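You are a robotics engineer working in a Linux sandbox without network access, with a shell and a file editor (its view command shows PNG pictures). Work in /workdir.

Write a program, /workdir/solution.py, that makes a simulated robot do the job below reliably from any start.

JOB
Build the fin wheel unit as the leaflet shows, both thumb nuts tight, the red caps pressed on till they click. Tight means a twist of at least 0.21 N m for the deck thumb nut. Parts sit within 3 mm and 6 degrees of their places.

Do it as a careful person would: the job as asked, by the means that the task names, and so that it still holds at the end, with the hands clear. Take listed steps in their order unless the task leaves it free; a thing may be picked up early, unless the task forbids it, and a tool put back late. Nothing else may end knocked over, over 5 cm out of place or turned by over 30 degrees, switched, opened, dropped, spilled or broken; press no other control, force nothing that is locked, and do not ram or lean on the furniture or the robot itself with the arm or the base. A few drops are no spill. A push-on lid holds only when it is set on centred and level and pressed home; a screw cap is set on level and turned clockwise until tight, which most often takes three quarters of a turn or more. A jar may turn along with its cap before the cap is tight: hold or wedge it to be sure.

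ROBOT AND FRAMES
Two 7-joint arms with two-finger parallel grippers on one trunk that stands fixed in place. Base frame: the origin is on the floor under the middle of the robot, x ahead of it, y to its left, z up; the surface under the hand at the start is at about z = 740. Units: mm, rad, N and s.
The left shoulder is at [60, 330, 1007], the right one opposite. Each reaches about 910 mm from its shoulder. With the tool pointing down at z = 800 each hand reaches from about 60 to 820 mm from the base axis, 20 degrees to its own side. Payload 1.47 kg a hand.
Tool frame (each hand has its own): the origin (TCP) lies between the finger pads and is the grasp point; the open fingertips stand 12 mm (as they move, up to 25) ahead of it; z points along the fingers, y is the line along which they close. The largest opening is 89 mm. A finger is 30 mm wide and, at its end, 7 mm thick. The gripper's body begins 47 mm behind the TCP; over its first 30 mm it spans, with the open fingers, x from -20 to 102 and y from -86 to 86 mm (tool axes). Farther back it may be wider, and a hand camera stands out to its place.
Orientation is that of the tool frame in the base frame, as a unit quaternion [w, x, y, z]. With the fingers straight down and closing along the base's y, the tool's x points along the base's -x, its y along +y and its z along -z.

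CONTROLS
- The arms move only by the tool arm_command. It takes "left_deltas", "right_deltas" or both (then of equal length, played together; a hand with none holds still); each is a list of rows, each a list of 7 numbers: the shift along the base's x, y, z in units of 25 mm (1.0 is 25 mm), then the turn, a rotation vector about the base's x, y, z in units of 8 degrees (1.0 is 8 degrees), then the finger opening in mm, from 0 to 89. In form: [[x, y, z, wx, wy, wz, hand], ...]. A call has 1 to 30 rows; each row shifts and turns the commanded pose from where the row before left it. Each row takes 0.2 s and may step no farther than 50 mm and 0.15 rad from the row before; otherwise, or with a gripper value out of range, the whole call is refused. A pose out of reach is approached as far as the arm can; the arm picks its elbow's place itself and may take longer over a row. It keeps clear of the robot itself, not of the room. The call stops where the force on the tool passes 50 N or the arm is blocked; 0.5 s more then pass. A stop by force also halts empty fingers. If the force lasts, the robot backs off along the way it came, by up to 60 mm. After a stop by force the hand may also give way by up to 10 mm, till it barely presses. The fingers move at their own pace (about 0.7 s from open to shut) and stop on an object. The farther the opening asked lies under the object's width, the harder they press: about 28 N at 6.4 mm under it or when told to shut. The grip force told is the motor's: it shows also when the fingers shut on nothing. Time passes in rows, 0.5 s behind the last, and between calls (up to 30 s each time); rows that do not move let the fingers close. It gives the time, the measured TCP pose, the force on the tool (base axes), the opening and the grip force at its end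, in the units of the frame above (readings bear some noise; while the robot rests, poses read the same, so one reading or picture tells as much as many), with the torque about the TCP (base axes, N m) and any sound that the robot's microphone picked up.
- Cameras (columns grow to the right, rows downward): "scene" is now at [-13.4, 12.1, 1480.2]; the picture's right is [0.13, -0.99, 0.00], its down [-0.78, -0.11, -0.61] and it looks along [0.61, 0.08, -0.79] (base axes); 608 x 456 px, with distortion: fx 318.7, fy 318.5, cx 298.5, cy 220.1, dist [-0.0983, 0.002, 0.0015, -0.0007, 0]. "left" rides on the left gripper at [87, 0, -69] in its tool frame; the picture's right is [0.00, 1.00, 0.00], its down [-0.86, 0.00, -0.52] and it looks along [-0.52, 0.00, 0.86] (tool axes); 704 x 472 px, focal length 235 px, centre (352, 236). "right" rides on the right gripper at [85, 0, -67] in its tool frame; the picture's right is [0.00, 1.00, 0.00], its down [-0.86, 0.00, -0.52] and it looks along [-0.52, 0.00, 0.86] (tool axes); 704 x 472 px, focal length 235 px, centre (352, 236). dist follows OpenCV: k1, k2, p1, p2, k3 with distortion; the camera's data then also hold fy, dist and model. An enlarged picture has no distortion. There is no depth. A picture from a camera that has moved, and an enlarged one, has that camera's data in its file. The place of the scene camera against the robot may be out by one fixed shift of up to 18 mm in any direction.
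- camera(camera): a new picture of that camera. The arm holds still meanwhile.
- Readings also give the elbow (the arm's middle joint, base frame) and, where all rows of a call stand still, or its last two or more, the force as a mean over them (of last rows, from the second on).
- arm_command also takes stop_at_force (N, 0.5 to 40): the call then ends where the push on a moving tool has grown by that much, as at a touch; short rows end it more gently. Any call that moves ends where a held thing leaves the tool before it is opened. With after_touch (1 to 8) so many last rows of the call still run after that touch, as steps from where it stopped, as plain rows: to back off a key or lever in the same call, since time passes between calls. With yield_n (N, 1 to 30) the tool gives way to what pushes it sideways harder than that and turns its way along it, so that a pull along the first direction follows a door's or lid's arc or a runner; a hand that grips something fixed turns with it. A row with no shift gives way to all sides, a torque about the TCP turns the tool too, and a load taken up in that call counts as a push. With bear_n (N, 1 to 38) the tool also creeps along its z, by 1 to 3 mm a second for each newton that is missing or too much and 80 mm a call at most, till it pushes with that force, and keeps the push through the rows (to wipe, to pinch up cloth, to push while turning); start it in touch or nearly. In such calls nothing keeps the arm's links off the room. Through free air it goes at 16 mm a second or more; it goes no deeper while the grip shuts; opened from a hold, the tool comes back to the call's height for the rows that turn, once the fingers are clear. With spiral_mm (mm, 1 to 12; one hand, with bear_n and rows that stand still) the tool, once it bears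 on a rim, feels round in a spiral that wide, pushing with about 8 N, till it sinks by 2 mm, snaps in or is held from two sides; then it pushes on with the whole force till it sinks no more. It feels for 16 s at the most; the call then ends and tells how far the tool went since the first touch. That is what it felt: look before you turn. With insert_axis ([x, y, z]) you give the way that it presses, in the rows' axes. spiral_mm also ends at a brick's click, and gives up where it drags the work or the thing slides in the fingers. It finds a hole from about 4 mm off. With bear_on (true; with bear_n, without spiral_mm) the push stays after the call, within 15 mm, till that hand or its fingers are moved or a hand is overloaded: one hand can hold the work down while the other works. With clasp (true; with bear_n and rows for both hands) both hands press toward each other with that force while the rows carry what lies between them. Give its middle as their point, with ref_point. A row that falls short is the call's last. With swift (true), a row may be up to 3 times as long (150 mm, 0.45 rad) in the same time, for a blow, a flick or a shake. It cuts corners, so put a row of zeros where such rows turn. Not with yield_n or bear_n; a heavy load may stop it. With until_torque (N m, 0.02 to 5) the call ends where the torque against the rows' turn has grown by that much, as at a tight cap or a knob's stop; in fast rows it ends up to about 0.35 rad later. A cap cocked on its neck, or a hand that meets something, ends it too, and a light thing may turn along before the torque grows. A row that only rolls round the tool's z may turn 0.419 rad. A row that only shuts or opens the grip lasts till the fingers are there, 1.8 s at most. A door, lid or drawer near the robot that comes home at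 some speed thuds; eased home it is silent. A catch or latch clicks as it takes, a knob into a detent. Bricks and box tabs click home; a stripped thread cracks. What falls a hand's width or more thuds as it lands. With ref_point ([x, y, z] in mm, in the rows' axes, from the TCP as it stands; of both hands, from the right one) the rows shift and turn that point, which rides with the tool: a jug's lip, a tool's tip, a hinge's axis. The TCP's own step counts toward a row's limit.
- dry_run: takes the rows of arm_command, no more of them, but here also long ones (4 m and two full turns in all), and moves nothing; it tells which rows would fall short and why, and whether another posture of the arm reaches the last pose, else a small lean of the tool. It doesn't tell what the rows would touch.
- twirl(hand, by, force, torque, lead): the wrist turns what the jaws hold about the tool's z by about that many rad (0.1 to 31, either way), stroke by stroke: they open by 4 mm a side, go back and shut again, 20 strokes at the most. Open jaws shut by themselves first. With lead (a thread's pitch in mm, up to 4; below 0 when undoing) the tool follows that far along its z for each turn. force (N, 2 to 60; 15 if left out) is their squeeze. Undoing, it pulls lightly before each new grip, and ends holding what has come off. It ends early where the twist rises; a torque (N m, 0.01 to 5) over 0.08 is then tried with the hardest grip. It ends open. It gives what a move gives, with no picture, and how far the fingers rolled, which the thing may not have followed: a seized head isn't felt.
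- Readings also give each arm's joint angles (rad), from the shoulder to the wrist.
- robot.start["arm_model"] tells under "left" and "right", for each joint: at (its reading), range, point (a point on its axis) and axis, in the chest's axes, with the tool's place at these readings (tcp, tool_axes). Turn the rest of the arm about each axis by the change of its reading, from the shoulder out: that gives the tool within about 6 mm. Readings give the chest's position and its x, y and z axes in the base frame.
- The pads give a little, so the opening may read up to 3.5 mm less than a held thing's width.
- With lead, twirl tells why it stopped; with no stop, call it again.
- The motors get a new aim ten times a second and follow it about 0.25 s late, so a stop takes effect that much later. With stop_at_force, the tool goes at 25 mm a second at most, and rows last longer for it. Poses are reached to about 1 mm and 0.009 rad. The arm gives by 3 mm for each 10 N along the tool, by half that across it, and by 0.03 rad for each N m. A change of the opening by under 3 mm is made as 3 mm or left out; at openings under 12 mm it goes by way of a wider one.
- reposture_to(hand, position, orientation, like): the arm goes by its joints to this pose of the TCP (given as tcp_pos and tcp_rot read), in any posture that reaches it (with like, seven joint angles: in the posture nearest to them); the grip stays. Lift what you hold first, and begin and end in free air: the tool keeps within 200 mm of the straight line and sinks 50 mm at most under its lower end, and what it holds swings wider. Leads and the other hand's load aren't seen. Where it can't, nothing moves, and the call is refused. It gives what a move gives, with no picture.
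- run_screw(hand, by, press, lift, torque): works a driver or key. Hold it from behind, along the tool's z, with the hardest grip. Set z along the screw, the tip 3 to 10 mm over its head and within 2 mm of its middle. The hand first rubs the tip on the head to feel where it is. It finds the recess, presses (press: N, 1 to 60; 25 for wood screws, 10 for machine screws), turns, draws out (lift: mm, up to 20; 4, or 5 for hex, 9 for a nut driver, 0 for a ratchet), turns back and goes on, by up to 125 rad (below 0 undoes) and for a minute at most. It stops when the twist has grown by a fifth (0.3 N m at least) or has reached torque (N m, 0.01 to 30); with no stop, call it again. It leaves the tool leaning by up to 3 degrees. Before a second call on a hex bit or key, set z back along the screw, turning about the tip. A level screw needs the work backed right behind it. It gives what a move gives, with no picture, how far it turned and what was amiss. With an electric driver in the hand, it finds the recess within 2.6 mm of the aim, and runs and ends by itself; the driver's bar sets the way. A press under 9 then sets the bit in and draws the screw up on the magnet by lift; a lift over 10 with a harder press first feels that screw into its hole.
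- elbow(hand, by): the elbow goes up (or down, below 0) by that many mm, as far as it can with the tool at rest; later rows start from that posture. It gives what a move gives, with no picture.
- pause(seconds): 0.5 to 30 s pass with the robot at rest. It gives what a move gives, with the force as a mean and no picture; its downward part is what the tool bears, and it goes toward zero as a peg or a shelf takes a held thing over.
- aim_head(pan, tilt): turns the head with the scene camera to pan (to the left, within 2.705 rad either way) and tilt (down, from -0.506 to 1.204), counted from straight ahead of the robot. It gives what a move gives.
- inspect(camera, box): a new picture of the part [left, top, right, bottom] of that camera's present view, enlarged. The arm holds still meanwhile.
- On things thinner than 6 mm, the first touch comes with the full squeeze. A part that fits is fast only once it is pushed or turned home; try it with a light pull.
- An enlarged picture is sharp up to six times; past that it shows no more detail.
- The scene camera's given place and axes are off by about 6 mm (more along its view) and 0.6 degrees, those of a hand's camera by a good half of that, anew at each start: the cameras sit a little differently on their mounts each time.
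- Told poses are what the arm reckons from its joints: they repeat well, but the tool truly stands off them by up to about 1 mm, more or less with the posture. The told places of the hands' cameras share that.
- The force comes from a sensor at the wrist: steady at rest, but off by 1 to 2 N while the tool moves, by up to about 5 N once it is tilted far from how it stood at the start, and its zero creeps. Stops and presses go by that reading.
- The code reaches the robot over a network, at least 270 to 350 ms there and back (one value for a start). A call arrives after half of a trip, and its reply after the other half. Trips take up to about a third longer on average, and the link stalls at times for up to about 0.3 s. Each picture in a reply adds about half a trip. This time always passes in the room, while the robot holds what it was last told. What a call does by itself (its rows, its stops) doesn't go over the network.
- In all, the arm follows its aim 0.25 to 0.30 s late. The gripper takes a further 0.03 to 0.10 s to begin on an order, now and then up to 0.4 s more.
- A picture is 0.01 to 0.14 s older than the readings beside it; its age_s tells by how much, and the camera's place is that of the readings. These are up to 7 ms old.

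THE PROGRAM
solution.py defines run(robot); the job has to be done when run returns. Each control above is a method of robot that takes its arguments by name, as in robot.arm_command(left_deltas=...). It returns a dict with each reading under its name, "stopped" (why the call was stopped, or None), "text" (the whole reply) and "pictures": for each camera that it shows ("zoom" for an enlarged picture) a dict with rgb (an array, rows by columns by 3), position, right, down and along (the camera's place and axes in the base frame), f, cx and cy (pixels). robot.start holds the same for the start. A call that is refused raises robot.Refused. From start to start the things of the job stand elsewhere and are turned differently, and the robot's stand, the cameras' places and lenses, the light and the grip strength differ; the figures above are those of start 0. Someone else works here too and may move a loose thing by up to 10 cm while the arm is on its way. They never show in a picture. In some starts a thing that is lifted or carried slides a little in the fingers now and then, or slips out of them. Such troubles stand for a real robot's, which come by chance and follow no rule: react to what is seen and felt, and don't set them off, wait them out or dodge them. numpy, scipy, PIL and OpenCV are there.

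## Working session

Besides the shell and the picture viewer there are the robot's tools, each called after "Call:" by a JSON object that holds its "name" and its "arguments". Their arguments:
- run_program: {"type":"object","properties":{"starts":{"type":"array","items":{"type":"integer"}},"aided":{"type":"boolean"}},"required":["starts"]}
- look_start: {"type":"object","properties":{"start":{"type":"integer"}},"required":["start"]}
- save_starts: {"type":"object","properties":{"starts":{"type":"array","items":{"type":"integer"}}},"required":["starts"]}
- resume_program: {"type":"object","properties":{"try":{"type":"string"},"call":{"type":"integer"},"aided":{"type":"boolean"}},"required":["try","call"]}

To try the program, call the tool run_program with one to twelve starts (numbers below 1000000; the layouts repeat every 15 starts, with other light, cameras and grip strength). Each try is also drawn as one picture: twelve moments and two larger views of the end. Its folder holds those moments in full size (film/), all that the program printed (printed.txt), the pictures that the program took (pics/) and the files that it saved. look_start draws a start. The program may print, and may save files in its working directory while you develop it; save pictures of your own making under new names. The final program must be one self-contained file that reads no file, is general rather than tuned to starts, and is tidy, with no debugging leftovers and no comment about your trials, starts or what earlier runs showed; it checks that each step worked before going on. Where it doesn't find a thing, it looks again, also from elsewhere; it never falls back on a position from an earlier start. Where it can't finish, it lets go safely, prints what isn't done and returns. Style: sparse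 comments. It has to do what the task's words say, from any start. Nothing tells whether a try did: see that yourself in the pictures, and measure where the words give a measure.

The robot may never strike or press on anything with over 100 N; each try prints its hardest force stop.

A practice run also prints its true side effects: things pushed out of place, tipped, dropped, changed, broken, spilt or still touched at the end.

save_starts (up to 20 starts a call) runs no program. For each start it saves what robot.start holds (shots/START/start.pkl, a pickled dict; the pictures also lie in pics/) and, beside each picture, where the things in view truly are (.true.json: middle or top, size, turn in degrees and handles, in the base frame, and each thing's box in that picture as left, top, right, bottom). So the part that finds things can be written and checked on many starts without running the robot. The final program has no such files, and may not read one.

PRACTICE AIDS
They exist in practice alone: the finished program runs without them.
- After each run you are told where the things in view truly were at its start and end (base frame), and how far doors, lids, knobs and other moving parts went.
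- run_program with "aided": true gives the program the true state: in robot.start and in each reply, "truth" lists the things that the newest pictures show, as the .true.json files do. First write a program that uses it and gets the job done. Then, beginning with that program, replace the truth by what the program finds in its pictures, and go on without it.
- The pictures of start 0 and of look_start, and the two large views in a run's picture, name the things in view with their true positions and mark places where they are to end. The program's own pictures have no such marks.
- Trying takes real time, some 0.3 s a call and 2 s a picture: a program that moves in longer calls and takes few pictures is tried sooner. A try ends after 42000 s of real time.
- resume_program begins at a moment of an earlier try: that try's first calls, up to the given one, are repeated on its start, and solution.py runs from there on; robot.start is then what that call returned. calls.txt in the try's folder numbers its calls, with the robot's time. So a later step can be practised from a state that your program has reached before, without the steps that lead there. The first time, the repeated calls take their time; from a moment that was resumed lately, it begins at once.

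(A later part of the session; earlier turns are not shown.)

View /workdir/dev/o.png

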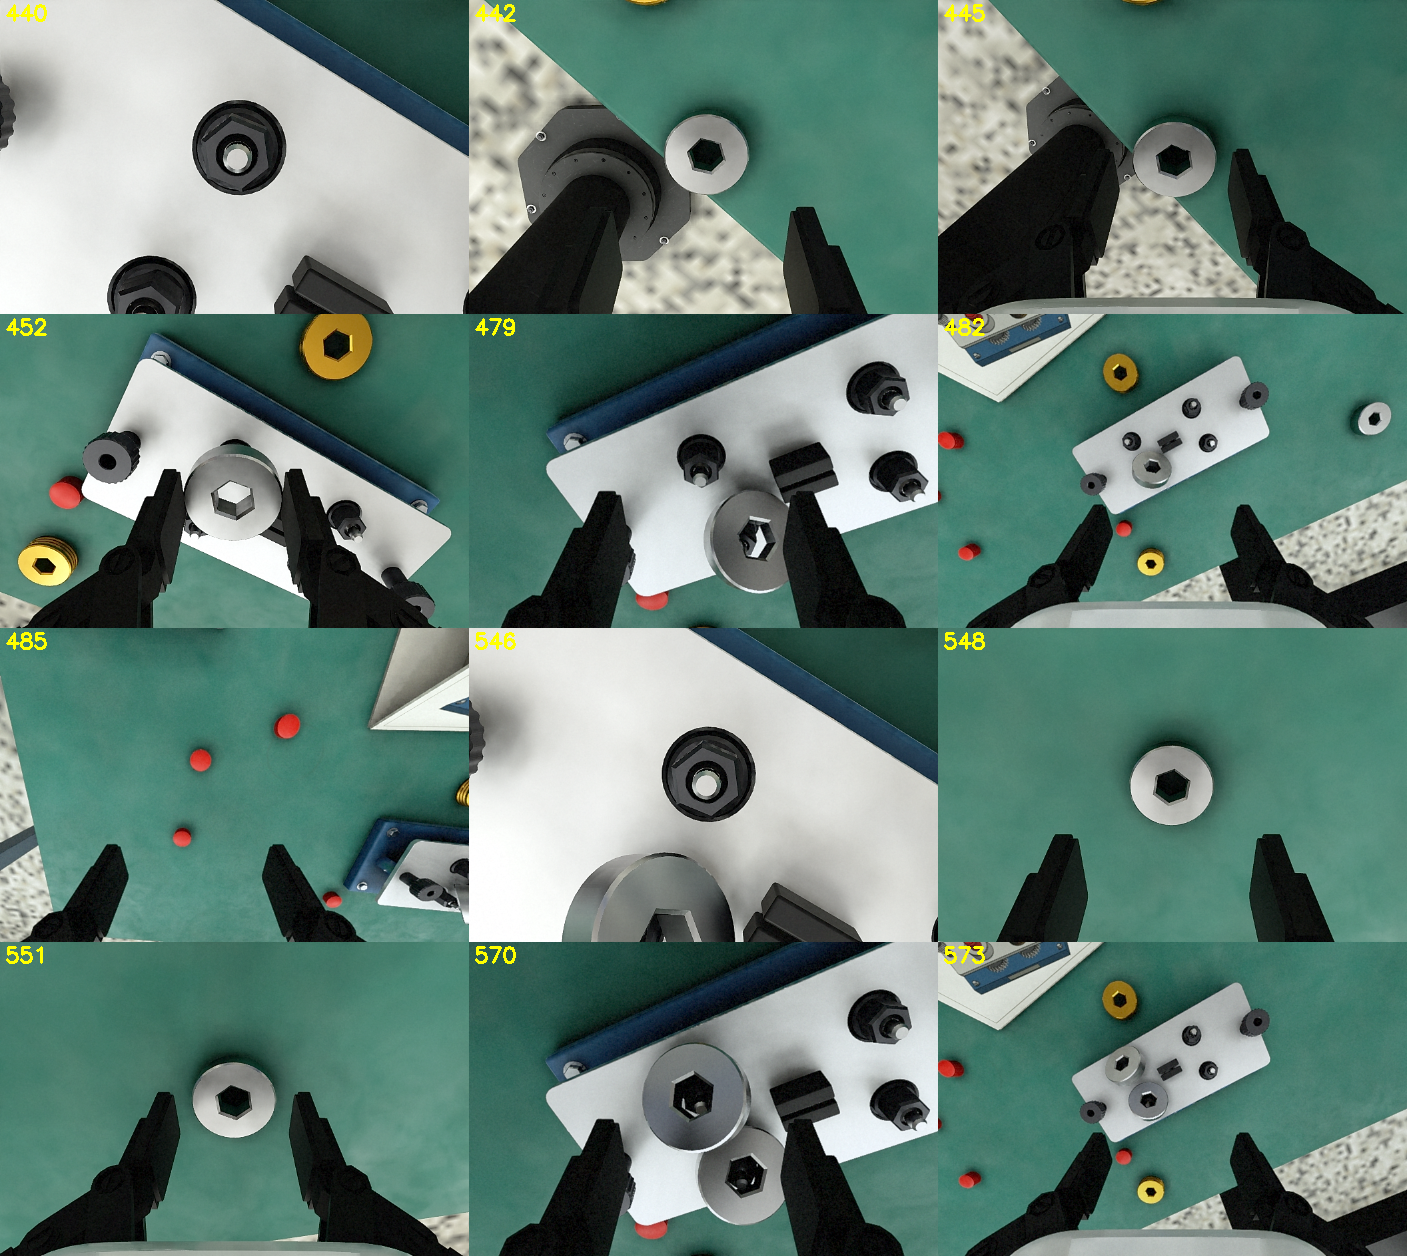

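```bash
cd /workdir && ls && wc -l src/* && cat src/e_job.py
```

```text
dev
pics
runs
shots
solution.py
src
src_017
src_027
src_037
start0
   63 src/a_head.py
  163 src/b_shapes.py
  503 src/b_vision.py
  190 src/c_arm.py
  161 src/d_plan.py
  593 src/e_job.py
 1673 total
# ---------------------------------------------------------------- the job

INSIDE_X = 650.0
ATTEMPTS = 8
CAP_FORCE, NUT_PITCH = 41.0, 1.25
STEPS = ([(IDLER, IDLER_PIN, COLLAR_Z)] + [(GEAR, c, COLLAR_Z) for c in SHAFTS] + [(PLATE, (0, 0), POST_Z)]
         + [(NUT, c, NUT_Z) for c in POSTS]
         + [(GREY_WHEEL, c, WHEEL_Z) for c in SHAFTS if c[1] > 0]
         + [(GOLD_WHEEL, c, WHEEL_Z) for c in SHAFTS if c[1] < 0] + [(CAP, c, CAP_Z) for c in SHAFTS])
PIN_TOP = {IDLER: IDLER_PIN_Z, NUT: STUD_Z}
RESTS_HIGH = {NUT: 7.3, CAP: 2.0}     # above its seat, before it is screwed or pressed home


class Job:
    def __init__(self, robot):
        self.robot = robot
        self.arms = [Arm(robot, "left"), Arm(robot, "right")]
        self.head_mount = np.zeros(6)
        self.base = self.table = self.outside = None
        self.built, self.loose = [], []     # in the unit's frame; in the base frame

    # ---- looking

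    def zoom(self, camera, centre, half):
        reply = self.robot.inspect(camera=camera, box=[int(round(b)) for b in (*(centre - half), *(centre + half))])
        dbg_truth(reply)  #dbg
        return reply["pictures"]["zoom"]

    def look(self, arm, middle, radius):
        """An enlarged picture of a ball round a point, from the hand's camera."""
        pos, axes = arm.camera()
        local = (middle - pos) @ axes
        lens = self.robot.start["pictures"][arm.side]
        size = np.array(lens["rgb"].shape[1::-1])
        depth = max(local[2], 30.0)
        half = size / 2 * np.clip(2.2 * radius * lens["f"] * np.linalg.norm(local) / depth ** 2 / size[1], 0.2, 0.98)
        centre = np.clip(lens["f"] * local[:2] / depth + (lens["cx"], lens["cy"]), half, size - half)
        return View(self.zoom(arm.side, centre, half), arm.mount, (arm.pos, arm.axes, arm.width))

    def head_views(self, points, half=(112, 84)):
        self.use(None)
        for arm in self.arms:
            dbg('  parked', arm.side, arm.joints)  #dbg
            if abs(arm.joints[1]) > 0.35:
                arm.untwist()
        self.robot.aim_head(pan=0.0, tilt=0.85)
        wide = View(self.robot.camera(camera="scene")["pictures"]["scene"], self.head_mount)
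        centres = np.clip(wide.project(np.array(points, float)), half, wide.size - half)
        return [View(self.zoom("scene", centre, half), self.head_mount) for centre in centres]

    def find_base(self):
        """Finds the base and adjusts all three cameras on its pins."""
        for half in ((112, 84), (160, 120), (280, 210)):
            views = self.head_views([(650, y, TABLE_Z) for y in (0, 300, -300)], half)
            self.base = Map(views, (400, -500), (950, 500)).base()
            if self.base:
                break
        else:
            raise Trouble("the base is not in sight")
        for arm in self.arms:
            self.use(arm)
            seen = []
            for roll, more in ((0, 0), (75, 0), (0, 25), (-75, 0), (-40, 15), (40, 15), (0, 12)):
                arm.move(*arm.viewpoint(self.base.point(35 * UP), roll, more))
                seen.append(self.look(arm, self.base.point(35 * UP), 95))
                if len(seen) >= 4:
                    mount, base, good = calibrate(seen, self.base, arm.mount, (50, 50, 0.7, 10))
                    dbg('cal', arm.side, mount, base.pos, round(base.yaw, 2), good)  #dbg
                    if good >= 4:
                        break
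            if good < 3:
                raise Trouble("the base's pins can't be made out")
            arm.mount, arm.base, self.base = mount, base, base
        self.head_mount = calibrate(views[:1], self.base, self.head_mount, (0, 0, 0, 0))[0]

    def needed(self):
        return [shape for shape, _, _ in STEPS[len(self.built):]]

    def missing(self, shape, parts):
        return self.needed().count(shape) > sum(part.shape is shape for part in parts)

    def parts_in(self, views):
        """A map of the table from these views, and the loose parts on it."""
        middle = self.base.pos[:2]
        table = Map(views, middle - (330, 720), middle + (400, 720), self.fixtures(self.base))
        if self.outside is None:
            self.outside = table.surroundings(self.base)
        free = ~table.grown(self.outside, 8) & ~table.near(self.base, 4)
        plate = table.plate(~self.outside & ~table.near(self.base, 0)) if PLATE in self.needed() else None
        if plate:
            free &= ~table.near(plate, 10)
        return table, table.small_parts(free, [s for s in SMALL_PARTS if s in self.needed()]) + [plate] * bool(plate)

    def survey(self):
        """Lists the loose parts from the head's camera; those that the unit hides are remembered."""
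        views = self.head_views([(650, self.base.pos[1] + y, TABLE_Z) for y in (0, 380, -380)])
        self.table, found = self.parts_in(views)
        unseen = self.table.grown(self.table.seen(8) < 0.5, 14) & ~self.table.near(self.base, 0)
        hidden = [p for p in self.loose if unseen[self.table.cell(p.pos)] and all(f.gap(p.pos) > 8 for f in found)]
        self.loose = found + [Part(p.shape, p.pos, p.axes, 0.7) for p in hidden]
        dbg('survey', ' '.join('%s:%d,%d' % (p.shape.name[:3], *p.pos[:2]) for p in self.loose), len(hidden))  #dbg

    def traces(self, views, shape, known):
        beyond = self.table.grown(self.outside, 20)
        return [Trace(view, shape, known, lambda points: beyond[self.table.cell(points)]) for view in views]

    def nearest_arm(self, target):
        arm = min(self.arms, key=lambda a: apart(a.shoulder, target) + 100 * a.parked)
        self.use(arm)
        arm.opening = OPEN
        return arm

    def overviews(self):
        """The head's last views of the table, then views from the hands."""
        yield self.table.views
        for x, y in ((0, 0), (130, 0), (40, 300), (40, -300), (-170, 200), (-170, -200)):
            target = self.base.pos + (x, y, 0)
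            arm = self.nearest_arm(target)
            self.travel(arm, *arm.viewpoint(target + 70 * UP, 0, 15))
            yield [self.look(arm, target, 300)]

    def find_stray(self, shape, known):
        """Looks closely at whatever has this shape's colour and is no known thing."""
        cells = np.dstack([self.table.xy, np.full(self.table.xy.shape[:2], TABLE_Z + 10)])
        for views in self.overviews():
            support = np.max([trace.support(cells) for trace in self.traces(views, shape, known)], axis=0)
            support[self.outside] = 0
            for _ in range(3):
                spot = cells[np.unravel_index(support.argmax(), support.shape)]
                dbg('  suspect', spot, round(support.max(), 2))  #dbg
                if support.max() < 0.1:
                    break
                part = self.examine(shape, spot, known)
                if part:
                    return part
                support[np.linalg.norm(cells - spot, axis=-1) < 50] = 0
        return None

    def examine(self, shape, spot, known):
        """Looks at a spot from three sides. Gives the part that lies there, or None."""
        arm, views = self.nearest_arm(spot), []
        for x, y, tilt in ((-20, 170, 5), (90, 0, 0) if spot[0] < 680 else (-170, 0, 40), (-20, -170, 5)):
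            self.travel(arm, *arm.viewpoint(np.array([min(spot[0] + x, 780), spot[1] + y, TABLE_Z + 50]), 0, tilt))
            views.append(self.look(arm, at_height(spot, TABLE_Z + 20), 60 + shape.radius))
        part = locate_stray(self.traces(views, shape, known), spot, known)
        dbg('  examined', part.middle, 'lean', round(lean_of(part.axes)), 'to', round(heading(part.axes[:, 2])), round(part.bottom, 1), round(part.fit, 2), dbg_true(part)); dbg_exam(self, views, shape, spot, known, part)  #dbg
        return part if part.fit > 0.28 else None

    def forget(self, part):
        self.loose = [p for p in self.loose if p is not part]

    def fixtures(self, base):
        return [base] + [part.carried_by(base) for part in self.built]

    def room(self):
        return Room(self.fixtures(self.base) + self.loose, self.table, self.outside, self.base)

    def sight_unit(self, arm, view, near):
        """The base as this picture shows it; the near part may hide some of its pins."""
        if near.shape is PLATE:
            return arm.base
        edges = BASE.edges[BASE.edges[:, 2] > POST_Z * (PLATE not in self.needed())]
        guess = Part(Shape("unit", edges, BASE.solids), arm.base.pos, arm.base.axes)
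        others = self.fixtures(arm.base)[1:] + [near]
        found = refine(view, guess, (0.7, 0.7, 0.2, 0, 0, 0.1), others=others, reaches=(1.5, 1, 0.6))
        dbg('  unit', found.pos - guess.pos, round(found.yaw - guess.yaw, 2), round(found.fit, 2), unhidden(view, guess, others).sum())  #dbg
        return Part(BASE, found.pos, found.axes) if found.fit > 0.5 else arm.base

    def sight_part(self, arm, part, within):
        """Places a loose part exactly, and from afar its neighbours too."""
        view = self.look(arm, part.middle, 60 + min(part.shape.radius, 25))
        others = self.fixtures(arm.base)
        found = locate(view, part, within, others)
        dbg('  sight', found.shape.name, found.pos, round(found.yaw, 1), round(found.fit, 2), dbg_true(found))  #dbg
        dbg_keep('sight', view, found)  #dbg
        if found.fit < 0.45:
            dbg_pic(view, [found], others)  #dbg
            self.forget(part)
            raise Trouble(f"the {part.shape.name} is not where it was seen")
        part.pos, part.axes, part.fit, part.exact = found.pos, found.axes, 1.0, True
        for other in self.loose:
            if not other.exact and other.gap(part.pos) < 70:
                better = locate(view, other, within, others)
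                if better.fit > 0.6:
                    other.pos, other.axes = better.pos, better.axes

    def sight_held(self, arm, view):
        guess = arm.held.carried_by(arm)
        found = locate_held(view, guess, spin(heading(arm.axes[:, 1]) + 90))
        dbg('  held', (found.pos - guess.pos) @ spin(heading(arm.axes[:, 1]) + 90), round(lean_of(found.axes), 1), round(found.fit, 2), arm.width, dbg_true(found))  #dbg
        dbg_keep('held', view, guess)  #dbg
        arm.held = found.seen_from(arm)

    def sight_hexagon(self, place):
        """The spin, in the unit, of the drive gear that takes a wheel."""
        arm = self.nearest_arm(self.base.pos)
        self.travel(arm, *arm.viewpoint(arm.base.point(at_height(place.pos, 60)), 0, 10))
        gear = Part(GEAR_TOP, arm.base.point(at_height(place.pos, COLLAR_Z)))
        found = locate(self.look(arm, gear.point(46 * UP), 20), gear, 1.5, freedom=(0.5, 0.5, 0.3, 0, 0, 5))
        dbg('  gear', found.pos - gear.pos, round(found.yaw, 1), round(found.fit, 2), dbg_true(Part(GEAR, found.pos, found.axes)))  #dbg
        return found.seen_from(arm.base).axes

    def sight_seat(self, arm, place):
        """The part on this place's pin, in the unit's frame, or None."""
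        seat = place.carried_by(arm.base)
        view = self.look(arm, seat.point(UP * 10), 70)
        base = self.sight_unit(arm, view, seat)
        highest = PIN_TOP.get(place.shape, SHAFT_Z) - place.pos[2] + 2
        found = locate_on_pin(view, place.carried_by(base), self.fixtures(base)[1:], highest)
        dbg('  placed', found.seen_from(base).pos - place.pos, round(found.fit, 2), dbg_true(found)); dbg_keep('placed', view, found)  #dbg
        return found.seen_from(base) if found.fit > (0.3 if place.shape is CAP else 0.45) else None

    # ---- moving

    def park(self, arm):
        self.travel(arm, np.array([400.0, arm.sign * 610, 960]), tool_axes(arm.sign * 40))
        if arm.twisted():
            arm.untwist()

    def use(self, chosen):
        """Parks the arms but the chosen one."""
        for arm in self.arms:
            if not arm.parked and (arm is not chosen or arm.twisted()):
                self.park(arm)
            arm.parked = arm is not chosen

    def travel(self, arm, pos, axes):
        """Goes to a pose at carrying height, turning only well in front of the leaflet."""
        if apart(arm.pos, pos) > 40 or not arm.is_at(arm.pos, axes, 1, 40):
            for p, a in ((arm.aim, arm.aim_axes), (pos, axes)):
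                if p[0] > INSIDE_X + 10:
                    arm.move([INSIDE_X, p[1], p[2]], a)
        arm.move(pos, axes)

    def approach(self, arm, pos, axes):
        """Travels to a pose that has to be reached."""
        self.travel(arm, pos, axes)
        if not arm.is_at(pos, axes, 3, 1.5):
            if arm.twisted():
                self.park(arm)
            arm.trust_reading(1.0)
            self.travel(arm, pos, axes)
        self.check_arrival(arm, pos, axes)

    def check_arrival(self, arm, pos, axes):
        if not arm.is_at(pos, axes, 3, 1.5):
            arm.reach -= 5
            raise Trouble(f"the {arm.side} arm falls short")

    def rise(self, arm, height=CARRY_Z):
        lowest = (arm.aim + hand_points(arm.width) @ arm.axes.T)[:, 2].min()
        if arm.held:
            lowest = min(lowest, arm.held.carried_by(arm).bottom)
        if lowest < height - 2:
            arm.shift(UP * (height - lowest), step=15)

    def lower(self, arm, pos, axes, step, force):
        """Goes down through what should be free air."""
        if arm.move(pos, axes, step, stop_at_force=force):
            raise Trouble("the hand met something")
        self.check_arrival(arm, pos, axes)

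    def hover(self, grip):
        self.use(grip.arm)
        grip.arm.opening = grip.part.shape.grip + 2 * PLAY
        pos, axes = grip_pose(grip.part, grip.yaw, grip.tilt)
        self.approach(grip.arm, pos + UP * max(CARRY_Z - grip.part.pos[2], grip.part.shape.height + 10), axes)

    def take(self, grip):
        arm, part = grip.arm, grip.part
        self.hover(grip)
        self.forget(part)
        pos, axes = grip_pose(part, grip.yaw, grip.tilt)
        above = UP * (part.shape.height - part.shape.tips + 8)
        self.lower(arm, pos + above, axes, 8, 8)
        self.sight_part(arm, part, 3)
        pos, axes = grip_pose(part, grip.yaw, grip.tilt)
        arm.move(pos + above, axes, step=5)
        self.lower(arm, pos, axes, 3, 6)
        arm.fingers(0)
        dbg('  shut', arm.width, arm.pos - pos, arm.force, np.round(arm.joints[:3], 1))  #dbg
        if not -4.5 < arm.width - part.shape.grip < 2:
            arm.fingers(part.shape.grip + 2 * PLAY)
            raise Trouble("the grip missed")
        arm.held = part.seen_from(arm)
        arm.held.pos[1] -= arm.held.middle[1]
        arm.source = part if part.pos[2] < TABLE_Z + 5 else None

    def pose_for(self, arm, part):
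        """The tool's pose that has the held part in this pose."""
        axes = part.axes @ arm.held.axes.T
        return part.pos - axes @ arm.held.pos, axes

    def bring(self, arm, seat):
        """Carries the held part over its seat and looks at it there."""
        self.rise(arm)
        pos, axes = self.pose_for(arm, seat)
        self.approach(arm, pos + UP * (CARRY_Z - seat.pos[2]), axes)
        view = self.look(arm, at_height(seat.pos, CARRY_Z - 25), 85)
        self.sight_held(arm, view)
        return view

    def short_of(self, arm, seat):
        return arm.held.carried_by(arm).pos[2] - seat.pos[2]

    def insert(self, arm, seat):
        """Lowers the held part over its pin till it rests. Where it catches, it is wiggled under a light push."""
        rest = RESTS_HIGH.get(seat.shape, 0)
        pos, axes = self.pose_for(arm, seat)
        above = pos + UP * (TABLE_Z + PIN_TOP.get(seat.shape, SHAFT_Z) + 4 - seat.pos[2])
        arm.move(above + 4 * UP, axes, step=5)
        self.check_arrival(arm, above + 4 * UP, axes)
        zero, caught = arm.force, 0
        for _ in range(25):
            before, load = self.short_of(arm, seat), arm.force - zero
            if not caught:
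                arm.shift(-UP * (before - rest + 4), step=2, stop_at_force=6)
            else:
                side = 0.15 * at_height(load, 0) - UP * np.clip((13 - load[2]) / 2, -2, 3)
                swing = np.radians(min(caught, 5)) * UP
                stir = [min(0.15 * (caught - 1), 0.8) * spin(45 * k)[0] for k in range(8)]
                arm.send([(side / 8 + d, k * swing) for d, k in zip(stir, (1, 1, -1, -1, -1, -1, 1, 1))],
                         ref_point=list(arm.held.carried_by(arm).pos - arm.pos))
            dbg('  push', caught, round(self.short_of(arm, seat), 1), (arm.pos - pos)[:2], arm.force - zero)  #dbg
            if self.short_of(arm, seat) < rest + 1.2:
                return
            freed = caught and (arm.force - zero)[2] < 2 and before - self.short_of(arm, seat) > 1.5
            caught = 0 if freed else caught + 1
            if caught > 9:
                break
        raise Trouble(f"the {seat.shape.name} does not go in")

    def let_go(self, arm):
        """Takes the push off the held part, opens the hand and lifts it clear."""
        if np.linalg.norm(arm.aim - arm.pos) > 2:
            arm.move(arm.pos, step=3)
        opening, arm.held = arm.held.shape.grip + 2 * PLAY, None
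        arm.fingers(opening)
        self.rise(arm)

    def tighten(self, arm, seat):
        """Screws the held nut down. The less twist the pads can pass on, the more slow strokes follow."""
        home = self.pose_for(arm, seat)[0]
        arm.move(arm.pos - UP, step=3)
        arm.held = None
        for _ in range(7):
            if arm.twirl(by=31, force=15, torque=NUT_TORQUE, lead=NUT_PITCH) or arm.pos[2] < home[2] - 3:
                break
        twists = []
        for strokes in range(1, 8):
            twists += arm.wring()
            if np.median(twists) + STROKE_GAIN * strokes >= NUT_TORQUE:
                break
        self.rise(arm)
        if max(twists) < TIGHT / 2:
            raise Trouble("the nut did not come tight")
        if max(twists) < TIGHT:
            print(f"The pads slip on the nut at {max(twists):.2f} N m, so its tightness is not confirmed.")
        else:
            print(f"The nut holds against {max(twists):.2f} N m.")

    def press(self, arm, seat):
        """Presses a cap with the shut fingertips till it clicks."""
        yaw = heading(arm.aim_axes[:, 1]) + 90
        tilt = next((t for t in TILTS if arm.spare_reach(seat.pos + 70 * UP, tool_axes(yaw, t)) > 8), TILTS[-1])
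        axes, tips = tool_axes(yaw, tilt), (-13 * bool(tilt), 0, tip_ahead(0))
        arm.opening = 0.0
        arm.move(seat.pos + UP * (CAP.height + 12) - axes @ tips, axes, step=10)
        zero = arm.force
        arm.shift(-16 * UP, step=2, stop_at_force=5)
        for _ in range(20):
            load, height = arm.force - zero, arm.point(tips)[2] - seat.pos[2] - CAP.height
            if load[2] > (15 if arm.clicked else CAP_FORCE) or height < -4:
                break
            arm.shift(0.15 * at_height(load, 0) - UP * np.clip((CAP_FORCE + 3 - load[2]) / 4, 1.5, 5), step=1.5)
        dbg('  press', _, height, arm.force - zero, arm.clicked)  #dbg
        arm.move(arm.pos + 12 * UP, step=5)
        arm.fingers(50)
        self.rise(arm)
        if not arm.clicked and abs(height) > 1.0:
            raise Trouble("the cap did not click")

    def set_down(self, arm, spot):
        self.bring(arm, spot)
        pos, axes = self.pose_for(arm, spot)
        self.lower(arm, pos + 12 * UP, axes, 8, 6)
        arm.move(pos - 5 * UP, axes, step=1, stop_at_force=4)
        dbg('  staged', self.short_of(arm, spot), arm.force)  #dbg
        self.let_go(arm)
        self.loose.append(Part(spot.shape, spot.pos, spot.axes, 1.0))

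    def turn_over(self, plan):
        arm, (pos, axes) = plan.arm, plan.take
        self.use(arm)
        arm.opening = plan.opening
        self.approach(arm, at_height(pos, max(CARRY_Z, pos[2]) + 40), axes)
        self.lower(arm, pos + 15 * UP, axes, 8, 6)
        self.lower(arm, pos, axes, 2, 5)
        arm.fingers(0)
        dbg('  shut', arm.width, plan.opening, arm.pos - pos, arm.force)  #dbg
        if arm.width < 6:
            arm.fingers(plan.opening)
            raise Trouble("the grip missed")
        arm.move(at_height(pos, max(CARRY_Z, pos[2]) + 40), step=15)
        pos, axes = plan.put
        self.travel(arm, at_height(pos, CARRY_Z + 40), axes)
        if not arm.move(pos + 10 * UP, axes, 8, stop_at_force=6):
            arm.move(pos - 8 * UP, axes, 1, stop_at_force=3)
        dbg('  turned over', arm.pos - pos, arm.force, arm.width)  #dbg
        arm.move(arm.pos + UP, step=3)
        arm.fingers(plan.opening)
        self.rise(arm)

    # ---- deciding

    def choose(self, place):
        """The best grip on a part for this place, and the spot where it has to stop over, if any."""
        parts = [p for p in self.loose if p.shape is place.shape]
        if not parts:
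            raise Trouble(f"no {place.shape.name} is in sight")
        seat, room = place.carried_by(self.base), self.room()
        tilts = (0,) if place.shape is NUT else TILTS
        grips = [plan_grip(room, self.arms, p, seat, tilts, place.exact and (p.exact or p.shape is PLATE))
                 for p in parts]
        if any(grips):
            return max(filter(None, grips), key=lambda g: g.score + 10 * g.part.fit + 2 * g.part.exact), None
        for part in parts:
            for spot in room.free_spots(part)[:25]:
                grip = plan_grip(room, self.arms, part, spot, TILTS, False)
                if grip and plan_grip(room, self.arms, spot, seat, tilts, False):
                    return grip, spot
        raise Trouble(f"no hand gets at the {place.shape.name}")

    def fetch(self, place):
        """Takes a part for this place, by way of a stopover if need be. Gives the grip."""
        for _ in range(6):
            grip, spot = self.choose(place)
            if not grip.part.exact:
                self.hover(grip)
                self.sight_part(grip.arm, grip.part, 11)
                continue
            dbg('STEP', len(self.built), place.shape.name, grip.arm.side, grip.tilt, round(grip.yaw), round(grip.turned), round(grip.score, 1), spot and spot.pos)  #dbg
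            self.take(grip)
            if not spot:
                return grip
            self.set_down(grip.arm, Part(spot.shape, spot.pos, spin(grip.part.yaw + grip.turned)))
        raise Trouble(f"no grip suits the {place.shape.name}")

    def put_on(self, place):
        """Fetches a part and sets it on its pin. Gives the arm, which still holds it, and the seat."""
        if place.shape in WHEELS:
            place.axes, place.exact = self.sight_hexagon(place), True
        grip = self.fetch(place)
        arm, yaw = grip.arm, grip.part.yaw + grip.turned
        seat = place.carried_by(arm.base)
        seat.axes = spin(yaw + wrap(seat.yaw - yaw, place.shape.period) if place.exact else yaw)
        view = self.bring(arm, seat)
        seat.pos = self.sight_unit(arm, view, arm.held.carried_by(arm)).point(place.pos)
        arm.clicked = False
        self.insert(arm, seat)
        return arm, seat

    def take_on_pin(self, place, found):
        """Grips a nut or a cap that rests on its pin. Gives the arm and the seat."""
        part = found.carried_by(self.base)
        grip = plan_grip(self.room(), self.arms, part, part, (0,) if place.shape is NUT else TILTS, False)
        if not grip:
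            raise Trouble(f"no hand gets at the {place.shape.name}")
        self.take(grip)
        return grip.arm, Part(place.shape, at_height(part.pos, TABLE_Z + place.pos[2]))

    def look_at_pin(self, place):
        """Goes to see whether a part has stayed on this place's pin."""
        seat = place.carried_by(self.base)
        top = Part(place.shape, at_height(seat.pos, TABLE_Z + PIN_TOP.get(place.shape, SHAFT_Z)), seat.axes)
        grip = plan_grip(self.room(), self.arms, top, top, TILTS, False)
        if not grip:
            raise Trouble(f"no hand gets at the {place.shape.name}'s place")
        self.hover(grip)
        return self.sight_seat(grip.arm, place)

    def retrieve(self, shape, trusted):
        """Finds a part that has fallen, moved or is hidden, and sees that it stands upright on the table."""
        known = self.fixtures(self.base) + trusted
        part = self.find_stray(shape, known)
        if not part:
            return
        self.loose = [p for p in self.loose if p in trusted or apart(p.pos, part.middle) > 40]
        for _ in range(6):
            flat = lean_of(part.axes) < (1.5 if shape is PLATE else 8) and part.bottom < TABLE_Z + 4
            if flat or shape is PLATE:
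                self.loose.append(Part(shape, at_height(part.middle, TABLE_Z), spin(part.yaw)) if flat else part)
                self.loose[-1].fit = 1.0
                return
            room = self.room()
            plan = plan_turnover(room, self.arms, part, room.free_spots(part, 110)[:60])
            if not plan:
                break
            dbg('TURNOVER', plan.arm.side, *[(round(heading(a[:, 1]) + 90), round(180 - lean_of(a))) for _, a in (plan.take, plan.put)], plan.result.middle, round(lean_of(plan.result.axes)))  #dbg
            self.turn_over(plan)
            part = self.examine(shape, plan.result.middle, known)
            if not part:
                break
        raise Trouble(f"the {shape.name} is not yet upright")

    def recover(self, place):
        """Empties the hands and takes stock. Gives the part if it is found resting in its place."""
        for arm in self.arms:
            self.rise(arm, CARRY_Z + 30)
        before = list(self.loose)
        self.survey()
        for arm in self.arms:
            if arm.held:
                self.put_back(arm)
                self.survey()
        found = self.look_at_pin(place) if self.missing(place.shape, self.loose) else None
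        if found and found.pos[2] - place.pos[2] < RESTS_HIGH.get(place.shape, 0) + 3:
            return found
        trusted = [p for p in self.loose if any(p.shape is b.shape and apart(p.pos, b.pos) < 12 for b in before)]
        if found:
            self.loose.append(found.carried_by(self.base))
            self.loose[-1].fit = 2.0
        elif self.missing(place.shape, trusted):
            self.retrieve(place.shape, trusted)
        return None

    def put_back(self, arm):
        """Stands the held part where it came from, or else on a free spot."""
        part, room = arm.held.carried_by(arm), self.room()
        spots = room.free_spots(part)
        if arm.source and room.space(arm.source, arm.source.pos[None]) > 2:
            spots.insert(0, arm.source)
        for spot in spots:
            pose = self.pose_for(arm, spot)
            if room.reaches(arm, *pose, 5) and room.hand_gap(*pose, part.shape.grip + 2 * PLAY) > 0:
                self.use(arm)
                self.set_down(arm, spot)
                return
        raise Trouble(f"there is no room for the {part.shape.name}")

    def fit(self, place, resting):
        """Fits a part, or finishes one that rests in its place, and checks it."""
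        if resting and place.shape not in RESTS_HIGH:
            return
        arm, seat = self.take_on_pin(place, resting) if resting else self.put_on(place)
        if place.shape is NUT:
            self.tighten(arm, seat)
        else:
            self.let_go(arm)
        if place.shape is CAP:
            self.press(arm, seat)
        found = self.sight_seat(arm, place)
        if not found or found.pos[2] - place.pos[2] > 3:
            raise Trouble(f"the {place.shape.name} is not seen in its place")

    def step(self, place):
        for attempt in range(ATTEMPTS):
            try:
                self.fit(place, self.recover(place) if attempt else None)
                self.built.append(place)
                return
            except (Trouble, self.robot.Refused) as trouble:
                print("Looking again:", trouble)
                dbg('RETRY', trouble)  #dbg
        raise Trouble(f"the {place.shape.name} could not be fitted")

    def build(self):
        for arm in self.arms:
            arm.move([470, arm.sign * 380, 1000], tool_axes(arm.sign * 100))
        self.find_base()
        self.survey()
        for shape, centre, height in STEPS:
            self.step(Part(shape, at_height(centre, height), spin(90), exact=shape is PLATE))

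    def withdraw(self):
        """Puts down what is still held and takes the hands away."""
        for arm in self.arms:
            self.rise(arm)
            if arm.held:
                self.put_back(arm)
        self.use(None)


def run(robot):
    job = Job(robot)
    for task in (job.build, job.withdraw):
        try:
            task()
        except (Trouble, robot.Refused) as trouble:
            print("Stopped:", trouble)
            dbg('GAVE UP', trouble)  #dbg
    left = [shape.name for shape in job.needed()]
    print("Not fitted: " + ", ".join(left) if left else "The fin wheel unit is built.")
```

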